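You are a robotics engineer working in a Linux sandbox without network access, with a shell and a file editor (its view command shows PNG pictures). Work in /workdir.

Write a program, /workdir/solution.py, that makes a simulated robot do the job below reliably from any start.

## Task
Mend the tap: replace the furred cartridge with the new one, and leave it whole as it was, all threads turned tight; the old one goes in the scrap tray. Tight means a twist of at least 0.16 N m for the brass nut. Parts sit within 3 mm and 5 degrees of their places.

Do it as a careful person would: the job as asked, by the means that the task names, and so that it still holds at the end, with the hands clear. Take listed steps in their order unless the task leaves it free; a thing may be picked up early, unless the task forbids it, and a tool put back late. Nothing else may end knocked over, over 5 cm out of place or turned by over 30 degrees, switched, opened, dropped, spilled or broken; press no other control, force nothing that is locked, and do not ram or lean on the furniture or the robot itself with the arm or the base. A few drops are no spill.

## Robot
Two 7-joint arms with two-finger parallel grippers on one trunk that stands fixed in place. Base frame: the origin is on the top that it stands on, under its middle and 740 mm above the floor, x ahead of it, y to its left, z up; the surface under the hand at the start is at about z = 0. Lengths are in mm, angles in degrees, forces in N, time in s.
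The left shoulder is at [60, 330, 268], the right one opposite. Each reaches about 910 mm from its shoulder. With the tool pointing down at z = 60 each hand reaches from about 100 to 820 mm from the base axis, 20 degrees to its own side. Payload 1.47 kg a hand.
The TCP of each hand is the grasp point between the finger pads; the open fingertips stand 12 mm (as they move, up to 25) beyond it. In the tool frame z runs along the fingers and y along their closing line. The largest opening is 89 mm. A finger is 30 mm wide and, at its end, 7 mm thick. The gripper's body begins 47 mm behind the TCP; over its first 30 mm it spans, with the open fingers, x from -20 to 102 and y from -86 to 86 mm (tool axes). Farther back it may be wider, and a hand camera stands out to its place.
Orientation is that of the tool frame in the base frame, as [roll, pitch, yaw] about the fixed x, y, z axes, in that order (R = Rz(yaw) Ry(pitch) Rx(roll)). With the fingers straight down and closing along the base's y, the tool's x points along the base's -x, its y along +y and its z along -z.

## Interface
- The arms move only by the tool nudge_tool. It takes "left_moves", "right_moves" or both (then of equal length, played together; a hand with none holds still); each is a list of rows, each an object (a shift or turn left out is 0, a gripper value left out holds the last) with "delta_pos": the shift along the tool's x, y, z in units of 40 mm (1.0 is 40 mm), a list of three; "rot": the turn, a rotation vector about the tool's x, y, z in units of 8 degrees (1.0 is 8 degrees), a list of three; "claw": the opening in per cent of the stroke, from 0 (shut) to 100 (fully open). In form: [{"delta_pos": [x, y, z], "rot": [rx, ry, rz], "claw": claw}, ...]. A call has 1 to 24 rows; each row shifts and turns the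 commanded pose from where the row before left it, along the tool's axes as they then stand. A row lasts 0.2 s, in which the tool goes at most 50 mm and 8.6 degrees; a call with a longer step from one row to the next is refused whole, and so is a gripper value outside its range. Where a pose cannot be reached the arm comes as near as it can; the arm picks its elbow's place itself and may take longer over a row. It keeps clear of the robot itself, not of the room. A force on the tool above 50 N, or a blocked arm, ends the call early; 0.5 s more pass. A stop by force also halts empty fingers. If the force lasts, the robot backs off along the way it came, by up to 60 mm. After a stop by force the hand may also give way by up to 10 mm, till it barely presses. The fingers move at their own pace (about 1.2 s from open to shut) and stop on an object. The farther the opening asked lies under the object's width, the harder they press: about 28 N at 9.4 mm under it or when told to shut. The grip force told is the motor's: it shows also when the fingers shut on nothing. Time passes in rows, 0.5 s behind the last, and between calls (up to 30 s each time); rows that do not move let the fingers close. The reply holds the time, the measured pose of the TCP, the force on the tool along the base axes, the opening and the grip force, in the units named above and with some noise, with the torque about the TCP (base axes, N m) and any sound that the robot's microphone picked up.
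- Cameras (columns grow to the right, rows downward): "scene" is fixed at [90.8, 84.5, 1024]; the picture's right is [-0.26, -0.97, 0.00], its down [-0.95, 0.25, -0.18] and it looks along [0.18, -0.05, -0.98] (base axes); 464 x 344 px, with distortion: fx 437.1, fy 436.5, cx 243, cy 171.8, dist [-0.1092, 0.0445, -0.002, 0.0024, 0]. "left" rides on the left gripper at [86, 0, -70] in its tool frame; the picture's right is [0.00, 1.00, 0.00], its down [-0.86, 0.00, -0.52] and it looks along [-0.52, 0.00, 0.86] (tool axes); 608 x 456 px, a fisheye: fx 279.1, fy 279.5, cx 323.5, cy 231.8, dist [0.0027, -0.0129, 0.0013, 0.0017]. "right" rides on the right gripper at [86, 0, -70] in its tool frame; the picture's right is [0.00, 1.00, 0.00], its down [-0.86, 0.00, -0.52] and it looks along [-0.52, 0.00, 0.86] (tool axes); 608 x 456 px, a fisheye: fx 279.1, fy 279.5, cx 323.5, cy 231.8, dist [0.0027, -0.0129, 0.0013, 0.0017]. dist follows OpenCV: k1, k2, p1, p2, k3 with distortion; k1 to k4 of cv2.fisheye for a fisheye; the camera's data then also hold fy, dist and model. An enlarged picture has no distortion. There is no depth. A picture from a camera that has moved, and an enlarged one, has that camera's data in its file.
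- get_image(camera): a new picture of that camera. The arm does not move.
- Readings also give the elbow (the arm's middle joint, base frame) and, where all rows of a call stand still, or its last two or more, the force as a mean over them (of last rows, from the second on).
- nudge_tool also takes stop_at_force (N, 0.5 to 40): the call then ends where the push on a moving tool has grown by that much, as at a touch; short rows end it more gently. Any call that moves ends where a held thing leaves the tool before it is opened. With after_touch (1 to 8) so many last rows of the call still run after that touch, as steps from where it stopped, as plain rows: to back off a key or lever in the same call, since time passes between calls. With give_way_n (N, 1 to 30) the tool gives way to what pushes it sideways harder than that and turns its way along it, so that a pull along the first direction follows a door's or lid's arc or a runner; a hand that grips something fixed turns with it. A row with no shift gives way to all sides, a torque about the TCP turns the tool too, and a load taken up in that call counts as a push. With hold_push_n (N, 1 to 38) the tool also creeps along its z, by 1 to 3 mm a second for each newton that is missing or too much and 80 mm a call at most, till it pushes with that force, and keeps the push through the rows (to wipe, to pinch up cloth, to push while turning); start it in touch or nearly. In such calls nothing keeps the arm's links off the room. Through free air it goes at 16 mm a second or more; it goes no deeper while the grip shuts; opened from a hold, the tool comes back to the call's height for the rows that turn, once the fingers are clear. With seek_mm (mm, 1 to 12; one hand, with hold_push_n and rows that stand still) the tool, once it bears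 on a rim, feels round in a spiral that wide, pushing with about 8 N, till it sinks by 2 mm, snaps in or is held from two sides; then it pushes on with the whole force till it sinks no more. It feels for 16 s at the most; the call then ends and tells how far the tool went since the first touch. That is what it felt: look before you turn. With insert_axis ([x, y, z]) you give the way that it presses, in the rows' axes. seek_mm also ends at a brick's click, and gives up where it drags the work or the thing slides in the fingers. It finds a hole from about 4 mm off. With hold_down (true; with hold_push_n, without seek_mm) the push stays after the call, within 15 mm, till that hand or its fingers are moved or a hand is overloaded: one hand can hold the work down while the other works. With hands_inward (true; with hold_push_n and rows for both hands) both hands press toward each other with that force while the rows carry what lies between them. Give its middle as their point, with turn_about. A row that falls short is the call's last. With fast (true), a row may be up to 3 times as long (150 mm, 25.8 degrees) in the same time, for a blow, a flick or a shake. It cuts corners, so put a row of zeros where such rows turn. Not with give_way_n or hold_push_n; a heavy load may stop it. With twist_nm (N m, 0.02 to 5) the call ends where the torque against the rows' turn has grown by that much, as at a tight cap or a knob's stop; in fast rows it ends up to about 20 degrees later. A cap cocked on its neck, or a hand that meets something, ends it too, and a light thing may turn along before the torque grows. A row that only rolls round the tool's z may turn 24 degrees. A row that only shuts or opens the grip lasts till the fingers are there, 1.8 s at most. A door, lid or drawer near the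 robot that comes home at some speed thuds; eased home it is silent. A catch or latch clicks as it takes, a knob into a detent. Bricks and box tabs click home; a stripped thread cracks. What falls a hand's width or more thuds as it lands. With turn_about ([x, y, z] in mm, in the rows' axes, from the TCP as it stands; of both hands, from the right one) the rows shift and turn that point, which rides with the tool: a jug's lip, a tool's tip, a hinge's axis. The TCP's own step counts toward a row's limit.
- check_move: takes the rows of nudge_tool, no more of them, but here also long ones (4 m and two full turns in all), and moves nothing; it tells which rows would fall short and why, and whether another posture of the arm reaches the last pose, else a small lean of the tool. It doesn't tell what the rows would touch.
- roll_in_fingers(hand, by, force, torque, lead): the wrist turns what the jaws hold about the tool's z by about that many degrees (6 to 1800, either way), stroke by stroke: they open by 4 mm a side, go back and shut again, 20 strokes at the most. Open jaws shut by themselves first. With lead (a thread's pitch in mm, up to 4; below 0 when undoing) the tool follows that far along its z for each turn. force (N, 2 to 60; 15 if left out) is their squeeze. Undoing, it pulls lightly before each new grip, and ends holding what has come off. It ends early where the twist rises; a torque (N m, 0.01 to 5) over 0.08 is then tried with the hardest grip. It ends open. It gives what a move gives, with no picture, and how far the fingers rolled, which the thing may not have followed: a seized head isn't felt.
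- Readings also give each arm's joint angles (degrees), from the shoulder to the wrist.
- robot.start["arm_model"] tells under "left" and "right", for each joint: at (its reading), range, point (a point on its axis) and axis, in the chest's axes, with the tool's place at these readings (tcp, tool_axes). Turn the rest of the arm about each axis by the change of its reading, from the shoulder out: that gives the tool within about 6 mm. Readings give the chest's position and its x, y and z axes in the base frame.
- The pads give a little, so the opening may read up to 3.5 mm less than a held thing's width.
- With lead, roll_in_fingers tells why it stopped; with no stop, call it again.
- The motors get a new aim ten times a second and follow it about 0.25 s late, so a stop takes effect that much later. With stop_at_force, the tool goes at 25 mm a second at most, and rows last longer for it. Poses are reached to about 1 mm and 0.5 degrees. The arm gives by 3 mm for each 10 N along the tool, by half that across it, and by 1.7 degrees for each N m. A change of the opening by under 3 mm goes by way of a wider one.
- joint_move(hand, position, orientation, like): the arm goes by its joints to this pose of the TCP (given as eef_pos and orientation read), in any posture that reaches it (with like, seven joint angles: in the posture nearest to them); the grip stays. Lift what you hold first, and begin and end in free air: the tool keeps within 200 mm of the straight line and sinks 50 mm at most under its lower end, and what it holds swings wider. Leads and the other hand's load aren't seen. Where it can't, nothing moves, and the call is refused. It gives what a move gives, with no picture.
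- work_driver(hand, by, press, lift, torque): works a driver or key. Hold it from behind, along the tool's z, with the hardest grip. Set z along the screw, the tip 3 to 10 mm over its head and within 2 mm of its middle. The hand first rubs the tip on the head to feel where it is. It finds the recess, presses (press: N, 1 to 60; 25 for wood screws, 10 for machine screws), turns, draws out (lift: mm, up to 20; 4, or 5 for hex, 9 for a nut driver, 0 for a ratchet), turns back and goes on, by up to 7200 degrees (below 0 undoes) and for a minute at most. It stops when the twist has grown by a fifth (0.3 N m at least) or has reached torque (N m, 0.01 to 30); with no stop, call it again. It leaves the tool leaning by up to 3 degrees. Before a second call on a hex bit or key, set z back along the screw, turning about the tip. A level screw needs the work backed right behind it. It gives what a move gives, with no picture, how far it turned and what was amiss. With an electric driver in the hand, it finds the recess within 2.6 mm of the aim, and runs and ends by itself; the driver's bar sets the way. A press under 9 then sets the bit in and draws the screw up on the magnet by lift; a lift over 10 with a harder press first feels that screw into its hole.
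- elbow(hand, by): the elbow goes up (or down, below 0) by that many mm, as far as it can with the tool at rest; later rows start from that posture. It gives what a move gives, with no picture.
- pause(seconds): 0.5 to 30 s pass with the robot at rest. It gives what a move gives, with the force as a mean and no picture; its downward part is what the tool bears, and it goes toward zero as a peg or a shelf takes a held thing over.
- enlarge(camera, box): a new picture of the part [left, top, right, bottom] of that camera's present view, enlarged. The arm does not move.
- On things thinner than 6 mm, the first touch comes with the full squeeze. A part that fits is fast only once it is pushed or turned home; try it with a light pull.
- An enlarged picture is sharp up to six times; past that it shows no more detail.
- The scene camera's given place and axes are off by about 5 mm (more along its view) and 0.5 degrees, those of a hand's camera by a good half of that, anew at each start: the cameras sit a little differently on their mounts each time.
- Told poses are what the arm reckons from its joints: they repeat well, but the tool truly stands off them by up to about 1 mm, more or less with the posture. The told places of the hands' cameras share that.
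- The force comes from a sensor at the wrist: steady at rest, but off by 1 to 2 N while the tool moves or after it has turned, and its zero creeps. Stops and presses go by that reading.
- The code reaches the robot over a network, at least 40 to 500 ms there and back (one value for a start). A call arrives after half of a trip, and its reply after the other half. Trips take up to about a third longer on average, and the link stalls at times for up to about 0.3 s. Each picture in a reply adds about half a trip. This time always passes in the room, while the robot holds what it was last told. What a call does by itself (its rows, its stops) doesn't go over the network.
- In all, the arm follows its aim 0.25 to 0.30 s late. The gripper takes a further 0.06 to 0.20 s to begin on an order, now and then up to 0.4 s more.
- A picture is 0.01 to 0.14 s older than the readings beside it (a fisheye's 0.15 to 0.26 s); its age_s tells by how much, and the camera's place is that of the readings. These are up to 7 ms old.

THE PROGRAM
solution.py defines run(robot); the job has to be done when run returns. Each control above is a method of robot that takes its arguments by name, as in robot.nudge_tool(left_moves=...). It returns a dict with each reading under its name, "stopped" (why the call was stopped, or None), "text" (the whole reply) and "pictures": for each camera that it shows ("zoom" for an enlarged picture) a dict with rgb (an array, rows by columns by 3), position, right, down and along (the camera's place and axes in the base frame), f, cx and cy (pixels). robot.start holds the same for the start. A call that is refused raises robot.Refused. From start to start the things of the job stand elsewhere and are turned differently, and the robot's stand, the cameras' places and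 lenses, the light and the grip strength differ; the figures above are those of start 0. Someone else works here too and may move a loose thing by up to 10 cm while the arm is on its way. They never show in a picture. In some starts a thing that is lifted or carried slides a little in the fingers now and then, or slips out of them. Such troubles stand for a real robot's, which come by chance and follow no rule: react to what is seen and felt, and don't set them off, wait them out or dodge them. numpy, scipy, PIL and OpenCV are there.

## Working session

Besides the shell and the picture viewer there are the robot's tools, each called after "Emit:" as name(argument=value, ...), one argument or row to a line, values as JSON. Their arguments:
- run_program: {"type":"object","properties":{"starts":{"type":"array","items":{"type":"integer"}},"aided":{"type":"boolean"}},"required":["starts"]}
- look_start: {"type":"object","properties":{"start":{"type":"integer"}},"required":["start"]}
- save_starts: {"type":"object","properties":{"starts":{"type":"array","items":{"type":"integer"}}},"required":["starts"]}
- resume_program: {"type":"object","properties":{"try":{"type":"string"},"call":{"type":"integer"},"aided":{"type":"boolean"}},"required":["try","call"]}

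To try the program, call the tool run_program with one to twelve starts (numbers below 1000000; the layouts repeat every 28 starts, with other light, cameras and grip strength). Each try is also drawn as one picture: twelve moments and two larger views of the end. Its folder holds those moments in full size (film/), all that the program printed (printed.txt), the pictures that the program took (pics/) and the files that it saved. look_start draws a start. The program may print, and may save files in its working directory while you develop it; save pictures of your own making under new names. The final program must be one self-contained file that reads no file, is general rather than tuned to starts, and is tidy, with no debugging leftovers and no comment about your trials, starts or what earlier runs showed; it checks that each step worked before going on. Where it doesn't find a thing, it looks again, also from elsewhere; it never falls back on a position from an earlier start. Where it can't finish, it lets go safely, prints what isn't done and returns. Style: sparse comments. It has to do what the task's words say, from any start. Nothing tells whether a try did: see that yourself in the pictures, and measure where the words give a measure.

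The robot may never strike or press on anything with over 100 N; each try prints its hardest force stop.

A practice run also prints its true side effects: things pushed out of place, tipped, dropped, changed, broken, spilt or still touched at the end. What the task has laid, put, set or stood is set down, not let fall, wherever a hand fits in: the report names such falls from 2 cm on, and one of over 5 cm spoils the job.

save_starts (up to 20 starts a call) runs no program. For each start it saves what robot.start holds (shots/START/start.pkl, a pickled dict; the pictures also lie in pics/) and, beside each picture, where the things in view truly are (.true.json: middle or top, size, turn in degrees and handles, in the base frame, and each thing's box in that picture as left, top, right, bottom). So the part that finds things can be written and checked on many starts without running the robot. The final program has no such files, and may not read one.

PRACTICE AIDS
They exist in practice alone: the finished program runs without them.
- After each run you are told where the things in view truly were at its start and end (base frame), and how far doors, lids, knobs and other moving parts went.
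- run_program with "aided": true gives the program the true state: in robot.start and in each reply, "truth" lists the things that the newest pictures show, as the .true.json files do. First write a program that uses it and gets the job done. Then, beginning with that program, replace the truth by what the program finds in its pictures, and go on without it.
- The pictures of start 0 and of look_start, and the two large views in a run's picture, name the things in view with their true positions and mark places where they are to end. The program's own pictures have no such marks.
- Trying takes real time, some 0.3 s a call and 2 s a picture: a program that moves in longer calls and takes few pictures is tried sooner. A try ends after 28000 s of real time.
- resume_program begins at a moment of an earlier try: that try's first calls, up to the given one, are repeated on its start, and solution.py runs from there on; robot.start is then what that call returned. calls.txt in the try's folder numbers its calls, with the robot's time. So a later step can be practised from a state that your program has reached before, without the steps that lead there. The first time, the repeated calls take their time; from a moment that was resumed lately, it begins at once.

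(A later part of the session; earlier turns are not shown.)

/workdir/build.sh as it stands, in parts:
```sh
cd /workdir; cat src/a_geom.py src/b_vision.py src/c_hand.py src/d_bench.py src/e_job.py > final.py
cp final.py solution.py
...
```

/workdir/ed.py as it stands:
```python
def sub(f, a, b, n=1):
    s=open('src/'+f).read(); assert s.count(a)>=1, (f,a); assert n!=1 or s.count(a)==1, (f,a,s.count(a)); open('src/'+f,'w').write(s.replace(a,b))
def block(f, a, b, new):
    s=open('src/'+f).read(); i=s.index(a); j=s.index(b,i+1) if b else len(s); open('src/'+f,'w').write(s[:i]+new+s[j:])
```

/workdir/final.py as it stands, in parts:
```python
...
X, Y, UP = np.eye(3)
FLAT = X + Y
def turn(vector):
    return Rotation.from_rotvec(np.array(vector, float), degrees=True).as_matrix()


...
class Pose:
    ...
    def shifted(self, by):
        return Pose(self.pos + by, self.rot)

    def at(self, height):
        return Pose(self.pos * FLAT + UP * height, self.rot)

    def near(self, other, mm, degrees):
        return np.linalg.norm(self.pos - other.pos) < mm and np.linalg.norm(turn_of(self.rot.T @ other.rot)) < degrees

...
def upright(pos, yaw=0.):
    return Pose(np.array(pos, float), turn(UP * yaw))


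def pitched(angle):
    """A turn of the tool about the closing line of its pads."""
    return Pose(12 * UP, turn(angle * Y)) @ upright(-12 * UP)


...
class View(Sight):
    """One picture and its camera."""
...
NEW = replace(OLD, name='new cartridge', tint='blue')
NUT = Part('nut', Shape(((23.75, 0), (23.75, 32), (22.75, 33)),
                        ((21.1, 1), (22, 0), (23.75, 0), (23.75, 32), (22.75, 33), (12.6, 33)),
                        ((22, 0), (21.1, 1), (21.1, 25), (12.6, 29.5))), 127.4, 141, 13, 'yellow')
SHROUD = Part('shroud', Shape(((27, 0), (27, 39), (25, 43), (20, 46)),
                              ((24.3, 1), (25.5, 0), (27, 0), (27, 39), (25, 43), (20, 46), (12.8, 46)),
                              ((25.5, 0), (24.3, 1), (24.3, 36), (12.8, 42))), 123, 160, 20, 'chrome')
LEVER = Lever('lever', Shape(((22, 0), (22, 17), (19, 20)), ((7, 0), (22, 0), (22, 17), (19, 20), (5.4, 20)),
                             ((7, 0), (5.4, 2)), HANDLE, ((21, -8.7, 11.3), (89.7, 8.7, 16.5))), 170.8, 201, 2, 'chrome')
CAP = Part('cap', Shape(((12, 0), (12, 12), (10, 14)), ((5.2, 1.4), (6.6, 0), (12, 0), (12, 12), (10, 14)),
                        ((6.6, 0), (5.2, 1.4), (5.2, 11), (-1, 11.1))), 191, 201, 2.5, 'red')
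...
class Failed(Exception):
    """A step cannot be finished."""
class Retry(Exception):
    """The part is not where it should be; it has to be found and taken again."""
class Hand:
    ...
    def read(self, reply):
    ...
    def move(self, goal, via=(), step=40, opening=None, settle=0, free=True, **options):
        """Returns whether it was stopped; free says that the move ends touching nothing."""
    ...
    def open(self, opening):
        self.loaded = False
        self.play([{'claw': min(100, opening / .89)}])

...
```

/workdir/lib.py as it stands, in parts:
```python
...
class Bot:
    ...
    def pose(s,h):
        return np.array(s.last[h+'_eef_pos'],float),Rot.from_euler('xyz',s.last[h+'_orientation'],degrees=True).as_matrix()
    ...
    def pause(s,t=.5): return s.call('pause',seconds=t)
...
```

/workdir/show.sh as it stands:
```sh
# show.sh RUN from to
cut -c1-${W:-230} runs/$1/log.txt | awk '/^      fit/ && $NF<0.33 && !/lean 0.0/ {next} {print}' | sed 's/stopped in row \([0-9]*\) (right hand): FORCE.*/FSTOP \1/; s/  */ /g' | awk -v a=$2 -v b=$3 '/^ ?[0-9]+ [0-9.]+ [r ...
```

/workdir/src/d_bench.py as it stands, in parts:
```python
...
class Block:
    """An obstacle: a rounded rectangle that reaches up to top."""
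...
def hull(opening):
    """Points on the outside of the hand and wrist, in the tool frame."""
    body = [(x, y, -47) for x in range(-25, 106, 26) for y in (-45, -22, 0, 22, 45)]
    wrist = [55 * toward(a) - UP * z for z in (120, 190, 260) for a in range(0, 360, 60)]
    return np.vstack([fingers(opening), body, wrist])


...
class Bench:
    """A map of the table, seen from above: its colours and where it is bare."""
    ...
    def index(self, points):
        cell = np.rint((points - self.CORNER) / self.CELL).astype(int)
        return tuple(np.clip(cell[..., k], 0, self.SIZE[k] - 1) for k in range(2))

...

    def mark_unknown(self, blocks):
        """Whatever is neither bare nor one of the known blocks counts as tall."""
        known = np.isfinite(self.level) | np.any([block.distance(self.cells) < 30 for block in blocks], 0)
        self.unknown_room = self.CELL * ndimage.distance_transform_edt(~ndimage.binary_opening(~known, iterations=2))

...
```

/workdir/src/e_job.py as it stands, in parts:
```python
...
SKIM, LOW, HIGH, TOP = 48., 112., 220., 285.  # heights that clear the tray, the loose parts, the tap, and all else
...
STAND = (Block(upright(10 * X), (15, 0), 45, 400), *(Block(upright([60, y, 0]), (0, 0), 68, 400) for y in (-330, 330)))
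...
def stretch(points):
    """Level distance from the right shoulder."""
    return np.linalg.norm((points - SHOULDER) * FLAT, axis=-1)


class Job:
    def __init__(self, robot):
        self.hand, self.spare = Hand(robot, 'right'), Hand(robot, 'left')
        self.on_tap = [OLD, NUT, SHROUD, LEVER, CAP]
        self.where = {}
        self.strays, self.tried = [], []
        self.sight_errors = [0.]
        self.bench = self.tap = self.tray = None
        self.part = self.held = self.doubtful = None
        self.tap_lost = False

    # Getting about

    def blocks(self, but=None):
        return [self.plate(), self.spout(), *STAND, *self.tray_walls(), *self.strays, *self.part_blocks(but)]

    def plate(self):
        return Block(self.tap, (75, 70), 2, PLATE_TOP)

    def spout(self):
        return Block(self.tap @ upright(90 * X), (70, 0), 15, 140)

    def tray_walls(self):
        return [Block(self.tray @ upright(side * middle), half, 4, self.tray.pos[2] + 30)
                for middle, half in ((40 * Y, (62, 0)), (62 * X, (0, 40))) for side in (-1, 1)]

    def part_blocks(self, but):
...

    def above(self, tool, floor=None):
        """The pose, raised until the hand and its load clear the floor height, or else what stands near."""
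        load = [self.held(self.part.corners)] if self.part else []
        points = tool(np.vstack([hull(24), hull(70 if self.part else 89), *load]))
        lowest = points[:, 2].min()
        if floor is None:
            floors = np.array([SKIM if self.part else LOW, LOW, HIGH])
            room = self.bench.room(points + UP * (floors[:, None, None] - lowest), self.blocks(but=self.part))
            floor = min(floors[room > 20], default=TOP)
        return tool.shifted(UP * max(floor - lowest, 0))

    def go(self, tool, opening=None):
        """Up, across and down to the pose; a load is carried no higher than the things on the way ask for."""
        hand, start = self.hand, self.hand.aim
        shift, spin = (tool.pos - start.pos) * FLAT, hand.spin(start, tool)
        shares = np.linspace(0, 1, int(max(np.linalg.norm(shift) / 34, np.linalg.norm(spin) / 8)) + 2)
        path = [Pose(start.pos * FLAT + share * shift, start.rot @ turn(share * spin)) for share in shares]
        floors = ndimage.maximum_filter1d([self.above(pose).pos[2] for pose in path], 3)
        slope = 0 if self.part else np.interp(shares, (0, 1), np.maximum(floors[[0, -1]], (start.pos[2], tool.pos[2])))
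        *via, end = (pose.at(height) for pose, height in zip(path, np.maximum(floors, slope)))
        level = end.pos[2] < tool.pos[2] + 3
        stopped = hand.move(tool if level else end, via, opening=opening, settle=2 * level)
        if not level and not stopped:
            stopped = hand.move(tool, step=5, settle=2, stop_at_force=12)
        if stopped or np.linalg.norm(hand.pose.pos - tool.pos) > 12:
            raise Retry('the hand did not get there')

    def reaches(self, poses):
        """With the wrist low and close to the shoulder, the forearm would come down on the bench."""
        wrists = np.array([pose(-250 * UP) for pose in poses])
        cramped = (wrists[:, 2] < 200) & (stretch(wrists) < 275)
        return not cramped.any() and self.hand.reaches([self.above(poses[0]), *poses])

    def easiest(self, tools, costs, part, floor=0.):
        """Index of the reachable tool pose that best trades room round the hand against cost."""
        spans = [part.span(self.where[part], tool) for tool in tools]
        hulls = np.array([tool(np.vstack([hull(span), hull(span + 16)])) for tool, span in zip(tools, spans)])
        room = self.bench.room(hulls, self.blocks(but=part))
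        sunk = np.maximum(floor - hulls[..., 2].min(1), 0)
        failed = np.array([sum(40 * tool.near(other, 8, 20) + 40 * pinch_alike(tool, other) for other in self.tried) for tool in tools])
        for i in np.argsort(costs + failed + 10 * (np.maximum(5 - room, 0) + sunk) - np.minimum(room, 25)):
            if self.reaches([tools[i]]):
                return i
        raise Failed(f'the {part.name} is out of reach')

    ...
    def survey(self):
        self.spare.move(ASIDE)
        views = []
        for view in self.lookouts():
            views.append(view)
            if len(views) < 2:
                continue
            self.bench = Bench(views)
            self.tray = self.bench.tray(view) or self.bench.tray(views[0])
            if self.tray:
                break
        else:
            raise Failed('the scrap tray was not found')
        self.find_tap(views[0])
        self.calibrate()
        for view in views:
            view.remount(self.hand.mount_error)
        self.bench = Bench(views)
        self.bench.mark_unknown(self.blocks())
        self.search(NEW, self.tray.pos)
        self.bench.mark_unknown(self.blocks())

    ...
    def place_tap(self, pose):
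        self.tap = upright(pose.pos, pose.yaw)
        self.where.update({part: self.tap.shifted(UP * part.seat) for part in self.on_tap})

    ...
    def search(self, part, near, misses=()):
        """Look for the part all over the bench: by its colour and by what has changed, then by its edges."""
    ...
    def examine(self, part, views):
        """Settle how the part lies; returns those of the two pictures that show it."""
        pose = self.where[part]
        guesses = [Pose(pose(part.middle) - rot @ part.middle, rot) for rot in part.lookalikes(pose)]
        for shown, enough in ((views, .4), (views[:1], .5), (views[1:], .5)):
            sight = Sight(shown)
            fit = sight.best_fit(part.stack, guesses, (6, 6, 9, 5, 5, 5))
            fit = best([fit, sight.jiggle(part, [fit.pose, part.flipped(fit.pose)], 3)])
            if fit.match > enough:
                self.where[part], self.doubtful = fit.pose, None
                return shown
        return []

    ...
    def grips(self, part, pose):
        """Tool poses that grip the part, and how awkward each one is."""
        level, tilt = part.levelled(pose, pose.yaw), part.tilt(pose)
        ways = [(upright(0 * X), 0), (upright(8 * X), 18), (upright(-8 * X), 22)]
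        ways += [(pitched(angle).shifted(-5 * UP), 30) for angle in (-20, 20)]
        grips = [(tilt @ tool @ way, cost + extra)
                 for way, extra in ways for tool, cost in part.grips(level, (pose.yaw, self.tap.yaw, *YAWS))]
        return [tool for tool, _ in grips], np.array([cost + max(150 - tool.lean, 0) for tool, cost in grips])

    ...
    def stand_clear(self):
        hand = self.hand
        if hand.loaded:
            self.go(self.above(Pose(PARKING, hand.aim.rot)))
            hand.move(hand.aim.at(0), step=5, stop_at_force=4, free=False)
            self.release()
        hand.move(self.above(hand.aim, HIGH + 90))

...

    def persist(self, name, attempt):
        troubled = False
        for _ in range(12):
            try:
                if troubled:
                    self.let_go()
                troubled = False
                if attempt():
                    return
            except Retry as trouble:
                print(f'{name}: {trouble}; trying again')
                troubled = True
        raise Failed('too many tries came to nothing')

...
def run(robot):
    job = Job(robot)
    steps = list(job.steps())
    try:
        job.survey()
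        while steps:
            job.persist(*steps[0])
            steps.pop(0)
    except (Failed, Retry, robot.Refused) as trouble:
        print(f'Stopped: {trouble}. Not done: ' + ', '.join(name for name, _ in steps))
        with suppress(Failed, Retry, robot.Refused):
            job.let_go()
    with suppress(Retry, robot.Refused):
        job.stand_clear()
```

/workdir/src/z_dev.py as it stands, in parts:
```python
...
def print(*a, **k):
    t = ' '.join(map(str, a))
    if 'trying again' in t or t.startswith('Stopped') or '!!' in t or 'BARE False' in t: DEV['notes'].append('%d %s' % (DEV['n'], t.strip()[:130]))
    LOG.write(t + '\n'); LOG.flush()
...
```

View /workdir/v/a.png

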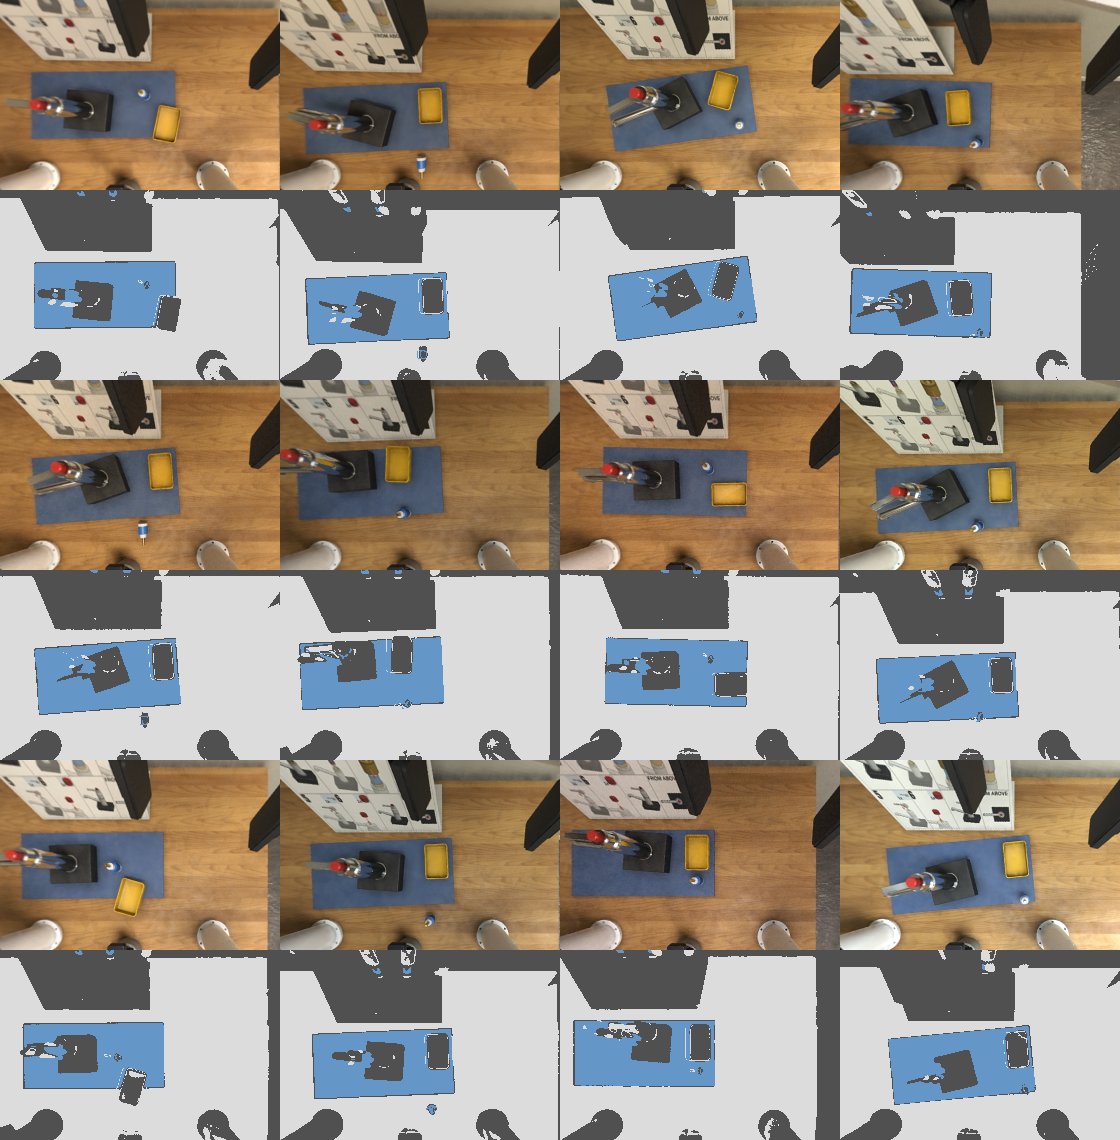

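```bash
cd /workdir && cp -r src src_035 && cat > e10.py <<'E'
from ed import *
sub('d_bench.py', '''    def mark_unknown(self, blocks):''', '''    def far_edge(self):
        """The x at which the table ends, a finger's width before the wall."""
        return self.cells[ndimage.binary_opening(self.level == 0, np.ones((1, 40)))][:, 0].max()

    def mark_unknown(self, blocks):''')
sub('e_job.py', "self.strays, self.tried = [], []\n", "self.strays, self.tried, self.blocked = [], [], []\n")
sub('e_job.py', "        self.tap_lost = False\n\n    # Getting", "        self.tap_lost, self.far_edge = False, np.inf\n\n    # Getting")
sub('e_job.py', "        return [self.plate(), self.spout(), *STAND, *self.tray_walls(), *self.strays, *self.part_blocks(but)]",
"""        wall = Block(upright((self.far_edge + 200) * X), (200, 2000), 0, np.inf)
        return [self.plate(), self.spout(), wall, *STAND, *self.tray_walls(), *self.strays, *self.part_blocks(but)]""")
block('e_job.py', "    def above(self, tool, floor=None):", "    def easiest(", '''    def above(self, tool, floor=None):
        """The pose, kept off the wall and raised until hand and load clear the floor height, or else what stands near."""
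        load = [self.held(self.part.corners)] if self.part else []
        points = tool(np.vstack([hull(24), hull(70 if self.part else 89), *load]))
        back, lowest = X * min(self.far_edge - 25 - points[:, 0].max(), 0), points[:, 2].min()
        if floor is None:
            floors = np.array([SKIM if self.part else LOW, LOW, HIGH])
            room = self.bench.room(points + back + UP * (floors[:, None, None] - lowest), self.blocks(but=self.part))
            floor = min(floors[room > 20], default=TOP)
        return tool.shifted(back + UP * max(floor - lowest, 0))

    def go(self, tool, opening=None):
        """Up, across and down to the pose; a load is carried no higher than the things on the way ask for."""
        hand, start = self.hand, self.hand.aim
        shift, spin = (tool.pos - start.pos) * FLAT, hand.spin(start, tool)
        shares = np.linspace(0, 1, int(max(np.linalg.norm(shift) / 34, np.linalg.norm(spin) / 8)) + 2)
        path = [self.above(Pose(start.pos * FLAT + share * shift, start.rot @ turn(share * spin))) for share in shares]
        floors = ndimage.maximum_filter1d([pose.pos[2] for pose in path], 3)
        slope = 0 if self.part else np.interp(shares, (0, 1), np.maximum(floors[[0, -1]], (start.pos[2], tool.pos[2])))
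        *via, end = (pose.at(height) for pose, height in zip(path, np.maximum(floors, slope)))
        level = end.pos[2] < tool.pos[2] + 3
        stopped = hand.move(tool if level else end, via, opening=opening, settle=2 * level)
        if not level and not stopped:
            stopped = hand.move(tool, step=5, settle=2, stop_at_force=12)
        if stopped or np.linalg.norm(hand.pose.pos - tool.pos) > 12:
            self.blocked.append(tool)
            raise Retry('the hand did not get there') if len(self.blocked) < 4 else Failed('the way is blocked')

    def reaches(self, poses):
        """With the wrist low and close to the shoulder, the forearm would come down on the bench."""
        wrists = np.array([pose(-250 * UP) for pose in poses])
        cramped = ((wrists[:, 2] < 200) & (stretch(wrists) < 275)).any()
        walled = any(pose(hull(70))[:, 0].max() > self.far_edge + 32 for pose in poses)
        blocked = any(pose.near(other, 30, 30) for pose, other in product(poses, self.blocked))
        return not (cramped or walled or blocked) and self.hand.reaches([self.above(poses[0]), *poses])

''')
sub('e_job.py', """        self.bench = Bench(views)
        self.bench.mark_unknown(self.blocks())
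""", """        self.bench = Bench(views)
        self.far_edge = self.bench.far_edge()
        self.bench.mark_unknown(self.blocks())
""")
sub('e_job.py', """    def persist(self, name, attempt):
        troubled = False
""", """    def persist(self, name, attempt):
        troubled, self.blocked = False, []
""")
sub('e_job.py', """        ways += [(pitched(angle).shifted(-5 * UP), 30) for angle in (-20, 20)]
""", """        ways += [(pitched(angle).shifted(x * X - 5 * UP), 30 + abs(x)) for angle in (-20, 20) for x in (0, -7, 7)]
""")
E
python3 e10.py && cat > src/z_resume.py <<'E'
# dev: replay the survey from the pictures of an earlier try, then go on from a later step
import glob, json
def resumed(robot, folder, on_tap, lost, near, first):
    start = robot.get_image(camera='right'); start['pictures'].update(robot.get_image(camera='left')['pictures'])
    robot.start = start
    job = Job(robot); hand = job.hand
    def pics(kind):
        for f in sorted(glob.glob(f'/workdir/runs/{folder}/pics/*_{kind}.png'))[kind == 'right':]:
            d = json.load(open(f[:-4] + '.json')); d['rgb'] = cv2.imread(f)[..., ::-1]; yield View(d, hand.mount_error)
    wide, close = pics('right'), pics('zoom')
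    hand.move = job.spare.move = lambda *a, **k: False
    hand.picture, hand.zoom = lambda: next(wide), lambda *a: next(close)
    job.survey()
    del hand.move, job.spare.move, hand.picture, hand.zoom
    print('!! edge', job.far_edge)
    job.on_tap = list(on_tap); job.where = {}; job.place_tap(job.tap)
    for part, pos in near.items():
        job.where[part] = upright(pos)
    hand.open(60); job.search(lost, job.where[lost].pos)
    steps = list(job.steps()); steps = steps[[n for n, _ in steps].index(first):]
    try:
        while steps: job.persist(*steps[0]); steps.pop(0)
    except Failed as e: print('Stopped', e)
    job.stand_clear()
exec(open('/workdir/resume_args.py').read())
E
cat > resume_args.py <<'E'
_run = lambda robot: resumed(robot, '035_start199', [NEW, NUT, SHROUD, LEVER], CAP, {CAP: [330, -100, 0]}, 'fit the cap')
E
sh build.sh z_dev.py z_resume.py; rm -f log.txt
```

```text
1653 solution.py
```

Emit:
resume_program(
  try="035_start199",
  call=234,
  aided=true,
)

```text
start 199: the program ran to its end; ended at 531 s after 2 calls; force stops 0; side effects: none; picture: runs/036_start199/film.png
truly, at the start (base frame, mm): mixer tap middle [294.0, 254.0, 72.0], turned -71.0 degrees; new cartridge middle [197.0, -41.0, 50.0], turned 105.0 degrees; chrome shroud middle [309.0, 209.0, 146.0], turned -71.0 degrees; tap lever middle [298.0, 241.0, 181.0], turned -71.0 degrees; lever cap middle [309.0, 209.0, 198.0], turned -71.0 degrees; scrap tray top [329.0, 30.0, 12.0], turned -86.0 degrees; mixer tap leaflet middle [563.0, 272.0, 133.0], turned -90.0 degrees
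truly, at the end (base frame, mm): mixer tap middle [294.0, 254.0, 72.0], turned -71.0 degrees; new cartridge middle [310.0, 210.0, 159.0], turned -131.0 degrees; chrome shroud middle [309.0, 209.0, 146.0], turned -82.0 degrees; tap lever middle [299.0, 242.0, 181.0], turned -71.0 degrees; lever cap middle [688.0, -252.0, 9.0], turned -179.0 degrees; furred cartridge middle [329.0, 32.0, 54.0], turned -85.0 degrees; scrap tray top [329.0, 30.0, 12.0], turned -86.0 degrees; scrap tray middle [329.0, 30.0, 22.0], turned -86.0 degrees; blue work board middle [312.0, 195.0, 4.0], turned -92.0 degrees; mixer tap leaflet middle [563.0, 272.0, 133.0], turned -90.0 degrees
CRASH _rd
    _read(s, r)
    ~~~~~^^^^^^
  File "solution.py", line 565, in read
    self.pose = Pose(value('eef_pos'), Rotation.from_euler('xyz', value('orientation'), degrees=True).as_matrix())
                     ~~~~~^^^^^^^^^^^
  File "solution.py", line 563, in value
    return np.array(reply[f'{self.side}_{key}'], float)
                    ~~~~~^^^^^^^^^^^^^^^^^^^^^^
KeyError: 'right_eef_pos'

END 2 0 MB 97
```

```bash
cd /workdir && python3 - <<'E'
from ed import *
sub('z_resume.py', "    start = robot.get_image(camera='right'); start['pictures'].update(robot.get_image(camera='left')['pictures'])\n", "    start = dict(robot.pause(seconds=.5), pictures={c: robot.get_image(camera=c)['pictures'][c] for c in ('left', 'right')})\n")
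E
sh build.sh z_dev.py z_resume.py; rm -f log.txt
```

```text
1653 solution.py
```

Emit:
resume_program(
  try="035_start199",
  call=234,
  aided=true,
)

```text
start 199: the program ran to its end; ended at 718 s after 94 calls; force stops 0; side effects: none; picture: runs/037_start199/film.png
truly, at the start (base frame, mm): mixer tap middle [294.0, 254.0, 72.0], turned -71.0 degrees; new cartridge middle [197.0, -41.0, 50.0], turned 105.0 degrees; chrome shroud middle [309.0, 209.0, 146.0], turned -71.0 degrees; tap lever middle [298.0, 241.0, 181.0], turned -71.0 degrees; lever cap middle [309.0, 209.0, 198.0], turned -71.0 degrees; scrap tray top [329.0, 30.0, 12.0], turned -86.0 degrees; mixer tap leaflet middle [563.0, 272.0, 133.0], turned -90.0 degrees
truly, at the end (base frame, mm): mixer tap middle [294.0, 255.0, 72.0], turned -71.0 degrees; new cartridge middle [310.0, 210.0, 159.0], turned -131.0 degrees; chrome shroud middle [309.0, 210.0, 146.0], turned -82.0 degrees; tap lever middle [299.0, 242.0, 181.0], turned -71.0 degrees; lever cap middle [310.0, 210.0, 198.0], turned -128.0 degrees; furred cartridge middle [331.0, 61.0, 54.0], turned -97.0 degrees; scrap tray top [330.0, 39.0, 12.0], turned -86.0 degrees; blue work board middle [312.0, 195.0, 4.0], turned -92.0 degrees; mixer tap leaflet middle [563.0, 272.0, 133.0], turned -90.0 degrees; scrap tray middle [330.0, 39.0, 22.0], turned -86.0 degrees
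3 !! edge 672.0
63 !! moved furred cartridge [329.0, 32.0, 54.0] [331.0, 61.0, 54.0] 0
63 !! moved scrap tray [329.0, 30.0, 22.0] [330.0, 39.0, 22.0] 0
END 94 717.7 MB 237
```

```bash
cd /workdir && W=200 sh show.sh 037_start199 12 70
```

```text
 12 554.9 r [ 538.7 -250.7 151.7] e [-2.8 1.11 -0.98] yaw 5.8 lean 0.2 F [-0.7 0.7 0.5] M [-0.1 -0.1 0.01] w 88.9 J7 0 
 13 556.7 r [ 542.2 -250.5 152. ] e [ 0.7 1.31 -0.68] yaw 1.1 lean 0.2 F [-0.3 0.7 0.4] M [-0.11 -0.04 0.01] w 88.9 J7 4 
 fit n=14 pos [ 687.78 -259.35 7.7 ] lean 89.3 yaw 87.1 match 0.69
 fit n=14 pos [ 687.77 -259.34 7.7 ] lean 89.3 yaw 87.4 match 0.69
 EXAMINED cap 2 [ 687.67 -252.35 7.79] lean 89.3 [ 0.74 0.01 -0. ] true [688.0, -252.0, 9.0] yaw -179.0 tilt 90 @557 tray [328.05 27.29 8. ] 4.1 true [329.0, 30.0, 22.0] yaw -86.0 tilt 0 @5
 16 570.4 r [ 622.3 -252.5 141.1] e [-1.63 0.55 0.2 ] yaw 176.1 lean 19.9 F [ 1.1 -0.7 0.5] M [0.1 0.17 0.04] w 29.5 J7 -164 
 17 572.2 r [ 624.2 -252.2 140.6] e [ 0.27 0.85 -0.3 ] yaw -179.1 lean 20.2 F [ 1.2 -1.3 0.4] M [0.18 0.18 0.07] w 29.5 J7 -170 
 fit n=18 pos [ 687.66 -259.33 8.23] lean 89.4 yaw 86.5 match 0.69
 fit n=18 pos [ 687.63 -259.33 8.3 ] lean 89.4 yaw 86.5 match 0.69
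 fit n=18 pos [ 687.3 -245.37 8.66] lean 90.8 yaw 87.6 match 0.51
 fit n=18 pos [ 687.07 -245.37 8.91] lean 90.8 yaw 87.5 match 0.51
 SEEN cap [ 687.57 -252.33 8.31] yaw 86.5 lean 89.4 true [688.0, -252.0, 9.0] yaw -179.0 tilt 90 @572
## take cap cpu 14
 19 575.0 r [ 636.8 -252.8 140.3] e [ 0.71 0.19 -0.53] yaw -179.1 lean 20.2 F [ 0.8 -1.2 0.1] M [0.17 0.12 0.07] w 29.5 J7 -171 
 20 581.0 r [ 676.4 -252.2 31. ] e [-0.06 0.27 1.12] yaw -179.3 lean 20.5 F [-2.7 -0.8 1.6] M [ 0.02 0.03 -0.05] w 29.5 J7 -160 FSTOP 24
 21 582.0 r [ 675.7 -251.4 32.6] e [-0.17 0.81 0.19] yaw -179.2 lean 20.3 F [ 0.3 -0.2 -0.1] M [0.02 0.04 0.01] w 29.5 J7 -160 
 22 583.7 r [ 675.7 -251.7 32.9] e [ 0. -0.3 0.3] yaw -179.2 lean 20.3 F [0.1 0.1 0.3] M [0.03 0.02 0.01] w 14.0 J7 -160 
## tip_up cap cpu 14
## park cap cpu 14
 check: right hand would fall short: row 1, 2 (row 1: the arm would meet the robot's body; short by 23.0 mm and 4.0 degrees; another posture of the 
 check: right hand would fall short: row 1, 2 (row 1: the arm would meet the robot's body; short by 59.0 mm and 9.0 degrees; another posture of the 
 check: right hand would fall short: row 1, 2 (row 1: the arm would meet the robot's body; short by 67.0 mm and 10.0 degrees; another posture of the
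 check: right hand would fall short: row 1, 2 (row 1: the arm would meet the robot's body; short by 69.0 mm and 10.0 degrees; another posture of the
 check: right hand would fall short: row 1, 2 (row 1: the arm would meet the robot's body; short by 55.0 mm and 8.0 degrees; another posture of the 
 check: right hand would fall short: row 1, 2 (row 1: the arm would meet the robot's body; short by 114.0 mm and 15.0 degrees; another posture of th
 check: right hand would fall short: row 1, 2 (row 1: the arm would meet the robot's body; short by 113.0 mm and 15.0 degrees; another posture of th
 check: right hand would fall short: row 1, 2 (row 1: the arm would meet the robot's body; short by 124.0 mm and 16.0 degrees; another posture of th
 36 595.8 r [ 369.6 -282.6 85.4] e [ 0.38 -0.25 0.81] yaw 30.1 lean 20.6 F [-1.5 1.7 0.1] M [-0.24 -0.2 0.12] w 14.0 J7 -12 
 37 597.0 r [ 369.8 -282.5 85.5] e [ 0.58 -0.15 0.91] yaw 30.1 lean 20.6 F [-1.3 1.6 0.1] M [-0.22 -0.17 0.11] w 14.0 J7 -12 
 BARE True (array([ 324., -228., 0.]), 19.892443989449802)
 39 600.0 r [ 334.4 -223.2 85.5] e [-0.26 -0.45 0.91] yaw 30.1 lean 20.6 F [-1.2 1.7 -0.1] M [-0.24 -0.16 0.11] w 14.0 J7 -4 
 fit n=40 pos [ 318.9 -223.93 59.55] lean 90.3 yaw 167.3 match 0.55
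 HELD cap True [-3.16 -6.68 28.97] [ 78.17 -54.17 54.08] true [324.0, -229.0, 61.0] yaw 29.0 tilt 91 @600
 41 602.8 r [ 334.8 -221.1 50.6] e [-0.26 -0.1 0.5 ] yaw 30.0 lean 20.2 F [-0.3 0.3 0.3] M [-0.03 -0.04 0.02] w 14.0 J7 -4 
 42 605.9 r [ 334.6 -221.4 36.5] e [-0.46 -0.4 12.4 ] yaw 30.0 lean 20.2 F [-0.2 0.1 0.2] M [-0.01 0.01 0. ] w 14.0 J7 -4 FSTOP 12
 43 607.4 r [ 334.6 -221.4 36.5] e [0. 0. 0.] yaw 30.0 lean 20.2 F [ 0. 0.1 -0.4] M [-0.03 0.02 0.01] w 30.2 J7 -4 
 44 612.2 r [ 333.3 -243.4 142.3] e [0.3 0.19 0.3 ] yaw -60.0 lean 20.1 F [ 0.2 -0.3 -0.8] M [0.07 0.04 0. ] w 40.3 J7 57 
 fit n=45 pos [ 320.39 -219.82 10.16] lean 89.8 yaw -25.0 match 0.82
 fit n=45 pos [ 320.42 -219.87 10.25] lean 89.8 yaw -22.7 match 0.82
 fit n=45 pos [ 326.44 -230.48 10.51] lean 90.5 yaw -41.5 match 0.49
 fit n=45 pos [ 326.41 -230.42 10.43] lean 90.5 yaw -41.5 match 0.48
 SEEN cap [ 323.87 -225.96 10.27] yaw -22.7 lean 89.8 true [325.0, -227.0, 12.0] yaw 30.0 tilt 90 @612
 46 614.8 r [ 353.1 -276.9 141.3] e [ 0.32 0.14 -1. ] yaw -60.3 lean 20.3 F [ 0. -0.3 -0.6] M [ 0.06 0.01 -0.01] w 40.3 J7 52 
 47 620.4 r [ 333.1 -242.5 31.6] e [ 0.37 -0.87 1.1 ] yaw -60.2 lean 19.8 F [-0.1 0.1 0. ] M [-0.01 -0.02 0. ] w 40.3 J7 41 
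 48 621.4 r [ 333.2 -242.5 31.8] e [ 0.47 -0.87 1.3 ] yaw -60.2 lean 19.8 F [ 0. -0.1 0. ] M [0.01 0. 0. ] w 40.3 J7 41 
 49 623.0 r [ 333.2 -242.5 31.7] e [ 0.31 -0.58 0.77] yaw -60.2 lean 19.8 F [0.1 0.1 0. ] M [-0.02 0.01 0.01] w 23.8 J7 41 
 50 626.9 r [ 315. -209.6 65.7] e [0.24 0.26 0.7 ] yaw -60.5 lean 70.1 F [2. 0. 3.2] M [ 0.41 0.32 -0.24] w 23.8 J7 174 
 fit n=51 pos [ 325.39 -227.33 40.13] lean 0.0 yaw -60.6 match 0.85
 HELD cap True [-17.06 0.33 27.47] [ -0.14 -69.87 0.18] true [325.0, -226.0, 47.0] yaw 63.0 tilt 0 @627
 52 629.5 r [ 315.1 -209.1 37.9] e [ 0.82 -0.59 0.43] yaw -60.6 lean 70.0 F [ 0. 0. -0.1] M [-0.02 -0.01 0. ] w 23.8 J7 175 
 53 632.4 r [ 314.8 -209.4 25.6] e [ 0.52 -0.89 14.13] yaw -60.5 lean 70.1 F [ 0.2 -0.1 0.6] M [ 0.01 0.01 -0.01] w 23.8 J7 175 FSTOP 10
 54 633.8 r [ 314.8 -209.4 25.6] e [0. 0. 0.] yaw -60.5 lean 70.1 F [0.2 0.1 0.2] M [ 0.02 0.02 -0.03] w 40.0 J7 175 
 55 636.0 r [ 286.5 -160.6 46.3] e [-0.43 -0.25 0.28] yaw -60.5 lean 70.1 F [ 0.4 0. -0.1] M [-0.02 0.01 -0.05] w 40.0 J7 173 
 56 640.3 r [ 286.9 -160.2 137.1] e [ 0.4 0.4 -0.2] yaw -60.2 lean 0.1 F [-1.1 0. -2.4] M [ 0. -0.16 -0.01] w 40.0 J7 99 
 58 643.3 r [ 324.8 -226.9 137.4] e [ 0.4 0.04 -0.6 ] yaw -60.7 lean 0.2 F [-1.1 0.2 -2.3] M [-0.03 -0.16 -0.01] w 40.0 J7 89 
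 fit n=59 pos [ 323.97 -226.21 -0.18] lean 0.0 yaw -60.6 match 0.89
 fit n=59 pos [ 323.78 -225.96 -0.71] lean 0.0 yaw -60.6 match 0.93
 fit n=59 pos [ 324.23 -226.77 13.77] lean 180.0 yaw -60.6 match 0.39
 fit n=59 pos [ 323.79 -225.95 11.11] lean 180.0 yaw -60.6 match 0.65
 SEEN cap [ 323.81 -225.98 6.29] yaw -60.6 lean 0.0 true [324.0, -226.0, 7.0] yaw 63.0 tilt 0 @643
## take cap cpu 18
 60 645.1 r [ 323.9 -226.1 137.4] e [ 0.09 -0.12 -0.4 ] yaw -60.7 lean 0.2 F [-1.4 0.2 -2.4] M [-0.03 -0.2 -0.01] w 40.0 J7 89 
 61 650.7 r [ 323.8 -226.2 27.3] e [-0.01 -0.22 0.21] yaw -60.7 lean 0.2 F [0.2 0. 0.1] M [ 0. 0.03 -0.01] w 40.0 J7 86 
 62 652.1 r [ 323.7 -226.3 27.2] e [-0.1 -0.26 0.06] yaw -60.7 lean 0.2 F [-0.1 0.1 0. ] M [-0.01 -0.01 0. ] w 23.8 J7 86 
## mount cap cpu 18
 !! moved furred cartridge [329.0, 32.0, 54.0] [331.0, 61.0, 54.0] 0
 !! moved scrap tray [329.0, 30.0, 22.0] [330.0, 39.0, 22.0] 0
 63 657.8 r [318.9 110.5 247.4] e [ 0.75 -74.68 -0.51] yaw 77.6 lean 0.3 F [ 0.1 -0.4 -0.2] M [ 0.06 0.01 -0.01] w 23.8 J7 -18 
 64 660.4 r [318.5 185. 247.7] e [ 0.35 -0.18 -0.21] yaw 108.2 lean 0.2 F [ 0.4 -0.6 -0.2] M [0.09 0.06 0. ] w 23.8 J7 -44 
 fit n=65 pos [319.02 185.06 221.6 ] lean 0.3 yaw 108.7 match 0.73
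 HELD cap True [-0.19 0.33 25.82] [-0.06 -0.07 -0.08] true [318.0, 186.0, 230.0] yaw -128.0 tilt 0 @660
 fit n=66 pos [310.29 209.84 -0.62] lean 0.0 yaw 108.7 match 0.37
 TAP [310.29 209.84 -0.62] 108.7
 67 663.8 r [310. 209.6 247.4] e [ 0.01 -0.16 -0.46] yaw 108.7 lean 0.2 F [ 0.6 -0.6 -0.4] M [ 0.09 0.08 -0.01] w 23.8 J7 -43 
 68 665.6 r [310.3 210.1 229.7] e [ 0.31 0.34 -0.51] yaw 108.7 lean 0.4 F [-0.2 0.2 -0.2] M [-0.03 -0.02 0. ] w 23.8 J7 -43 
 69 669.5 r [310.5 209.6 222.5] e [ 0.51 -0.16 14.29] yaw 108.7 lean 0.4 F [-0.2 -0.5 -0.4] M [-0.03 0. 0. ] w 23.8 J7 -43 FSTOP 15
 70 671.3 r [310.2 209.8 220.5] e [-0.3 0.2 1. ] yaw 108.7 lean 0.4 F [ 0.1 -0.7 -0.1] M [0. 0.02 0. ] w 23.8 J7 -43 
```

```bash
cd /workdir && python3 - <<'E'
from ed import *
sub('e_job.py', "    with suppress(Retry, robot.Refused):\n        job.stand_clear()", "    with suppress(Failed, Retry, robot.Refused):\n        job.stand_clear()")
E
awk 'length>120 {print FILENAME":"FNR": "length": "$0}' src/[a-e]_*.py
```

```text
src/b_vision.py:95: 126:             gaps, worth, slopes = map(np.concatenate, zip(*(view.misfit(stack, pose, nudged, window) for view in self.views)))
src/b_vision.py:99: 127:                 step = np.linalg.solve(slopes.T @ (slopes * weights[:, None]) + np.eye(6), slopes.T @ (gaps * weights) - total)
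src/b_vision.py:208: 124:             self.spread_maps[reach] = np.pad([cv2.dilate(m, kernel) for m in self.direction_maps], ((0, 0), (1, 1), (1, 1)))
src/b_vision.py:341: 125:             ways = product([self.rest(0, slope) for slope in (22, 45, 68, 112, *(135, 158) * self.squat)], range(0, 360, 12))
src/b_vision.py:396: 129:         ways = [*product(range(4), (-45, -30, -15, 10, 27)), *product((.4, 1.6, 2.4, 3.6), [0])] if sloping else ((0, 0), (2, 0))
src/b_vision.py:413: 122:             return [(Pose(hub + UP * (overhang(20) + z), down(pose.yaw + 180)), cost) for z, cost in ((-10, 0), (12, 30))]
src/b_vision.py:416: 125:         return [(Pose(tcp, down(pose.yaw + 90 * quarters + yaw)), cost + yaw / 5) for tcp, cost in holds for yaw in (0, 180)]
src/b_vision.py:422: 131: HANDLE = (*(((24, side * y, z), (88, side * y, z)) for y, z in ((7.8, 16.8), (9, 15.6), (9, 12.2), (7.8, 11)) for side in (-1, 1)),
src/b_vision.py:433: 121:                              ((7, 0), (5.4, 2)), HANDLE, ((21, -8.7, 11.3), (89.7, 8.7, 16.5))), 170.8, 201, 2, 'chrome')
src/b_vision.py:442: 126:     line for s in (-1, 1) for line in (((-67, 70 * s, 0), (67, 70 * s, 0)), ((75 * s, -62, 0), (75 * s, 62, 0))))), PLATE_TOP)
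src/c_hand.py:92: 122:         return self.play([{'rot': [0, 0, angle / count / 8], 'delta_pos': [0, 0, -rise / count / 40]}] * count, **options)
src/d_bench.py:16: 123:     tips = [(x, s * y, overhang(opening)) for x in range(-15, 16, 6) for y in (half, half + 5, half + 10) for s in (-1, 1)]
src/d_bench.py:17: 121:     return np.array(tips + [(x, s * y, z) for x in (-20, 20) for y, z in ((half + 40, -15), (86, -47)) for s in (-1, 1)])
src/d_bench.py:46: 127:         self.wood[0] = np.median(colours[(np.abs(colours[..., 1] - self.wood[1]) < .08) & (colours[..., 3] < self.CLIPPED), 0])
src/d_bench.py:71: 121:         return np.select([plain & (np.abs(warmth - 1.02) < .34), plain & (np.abs(warmth) < .16)], [0, BOARD_TOP], np.nan)
src/d_bench.py:90: 127:                 return ndimage.binary_opening((np.hypot(change[..., 0], change[..., 1]) > .15) | (np.abs(change[..., 2]) > .4))
src/d_bench.py:121: 129:         return self.CELL * sum(ndimage.distance_transform_edt(ndimage.median_filter(self.level == z, 3)) for z in (0, BOARD_TOP))
src/e_job.py:52: 123:                 blocks.append(Block(upright(middle, heading(pose.rot[:, 2])), (part.middle[2], radius), 0, part.top(pose)))
src/e_job.py:61: 122:         """The pose, kept off the wall and raised until hand and load clear the floor height, or else what stands near."""
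src/e_job.py:102: 136:         failed = np.array([sum(40 * tool.near(other, 8, 20) + 40 * pinch_alike(tool, other) for other in self.tried) for tool in tools])
src/e_job.py:260: 129:                 fits.append(Fit(fit.pose, fit.match * .7 ** sum(np.linalg.norm(core - miss(part.core)) < 12 for miss in misses)))
src/e_job.py:335: 123:         taken = ndimage.binary_opening(np.isnan(bench.bare(view)) & shown, iterations=2) & (bench.distance(place) < radius)
src/e_job.py:482: 122:             pick = Pose(np.array([max(second, 25) - after(part.middle)[2], 0, max(first, 30.5)]), down(0) @ turn(-20 * Y))
```

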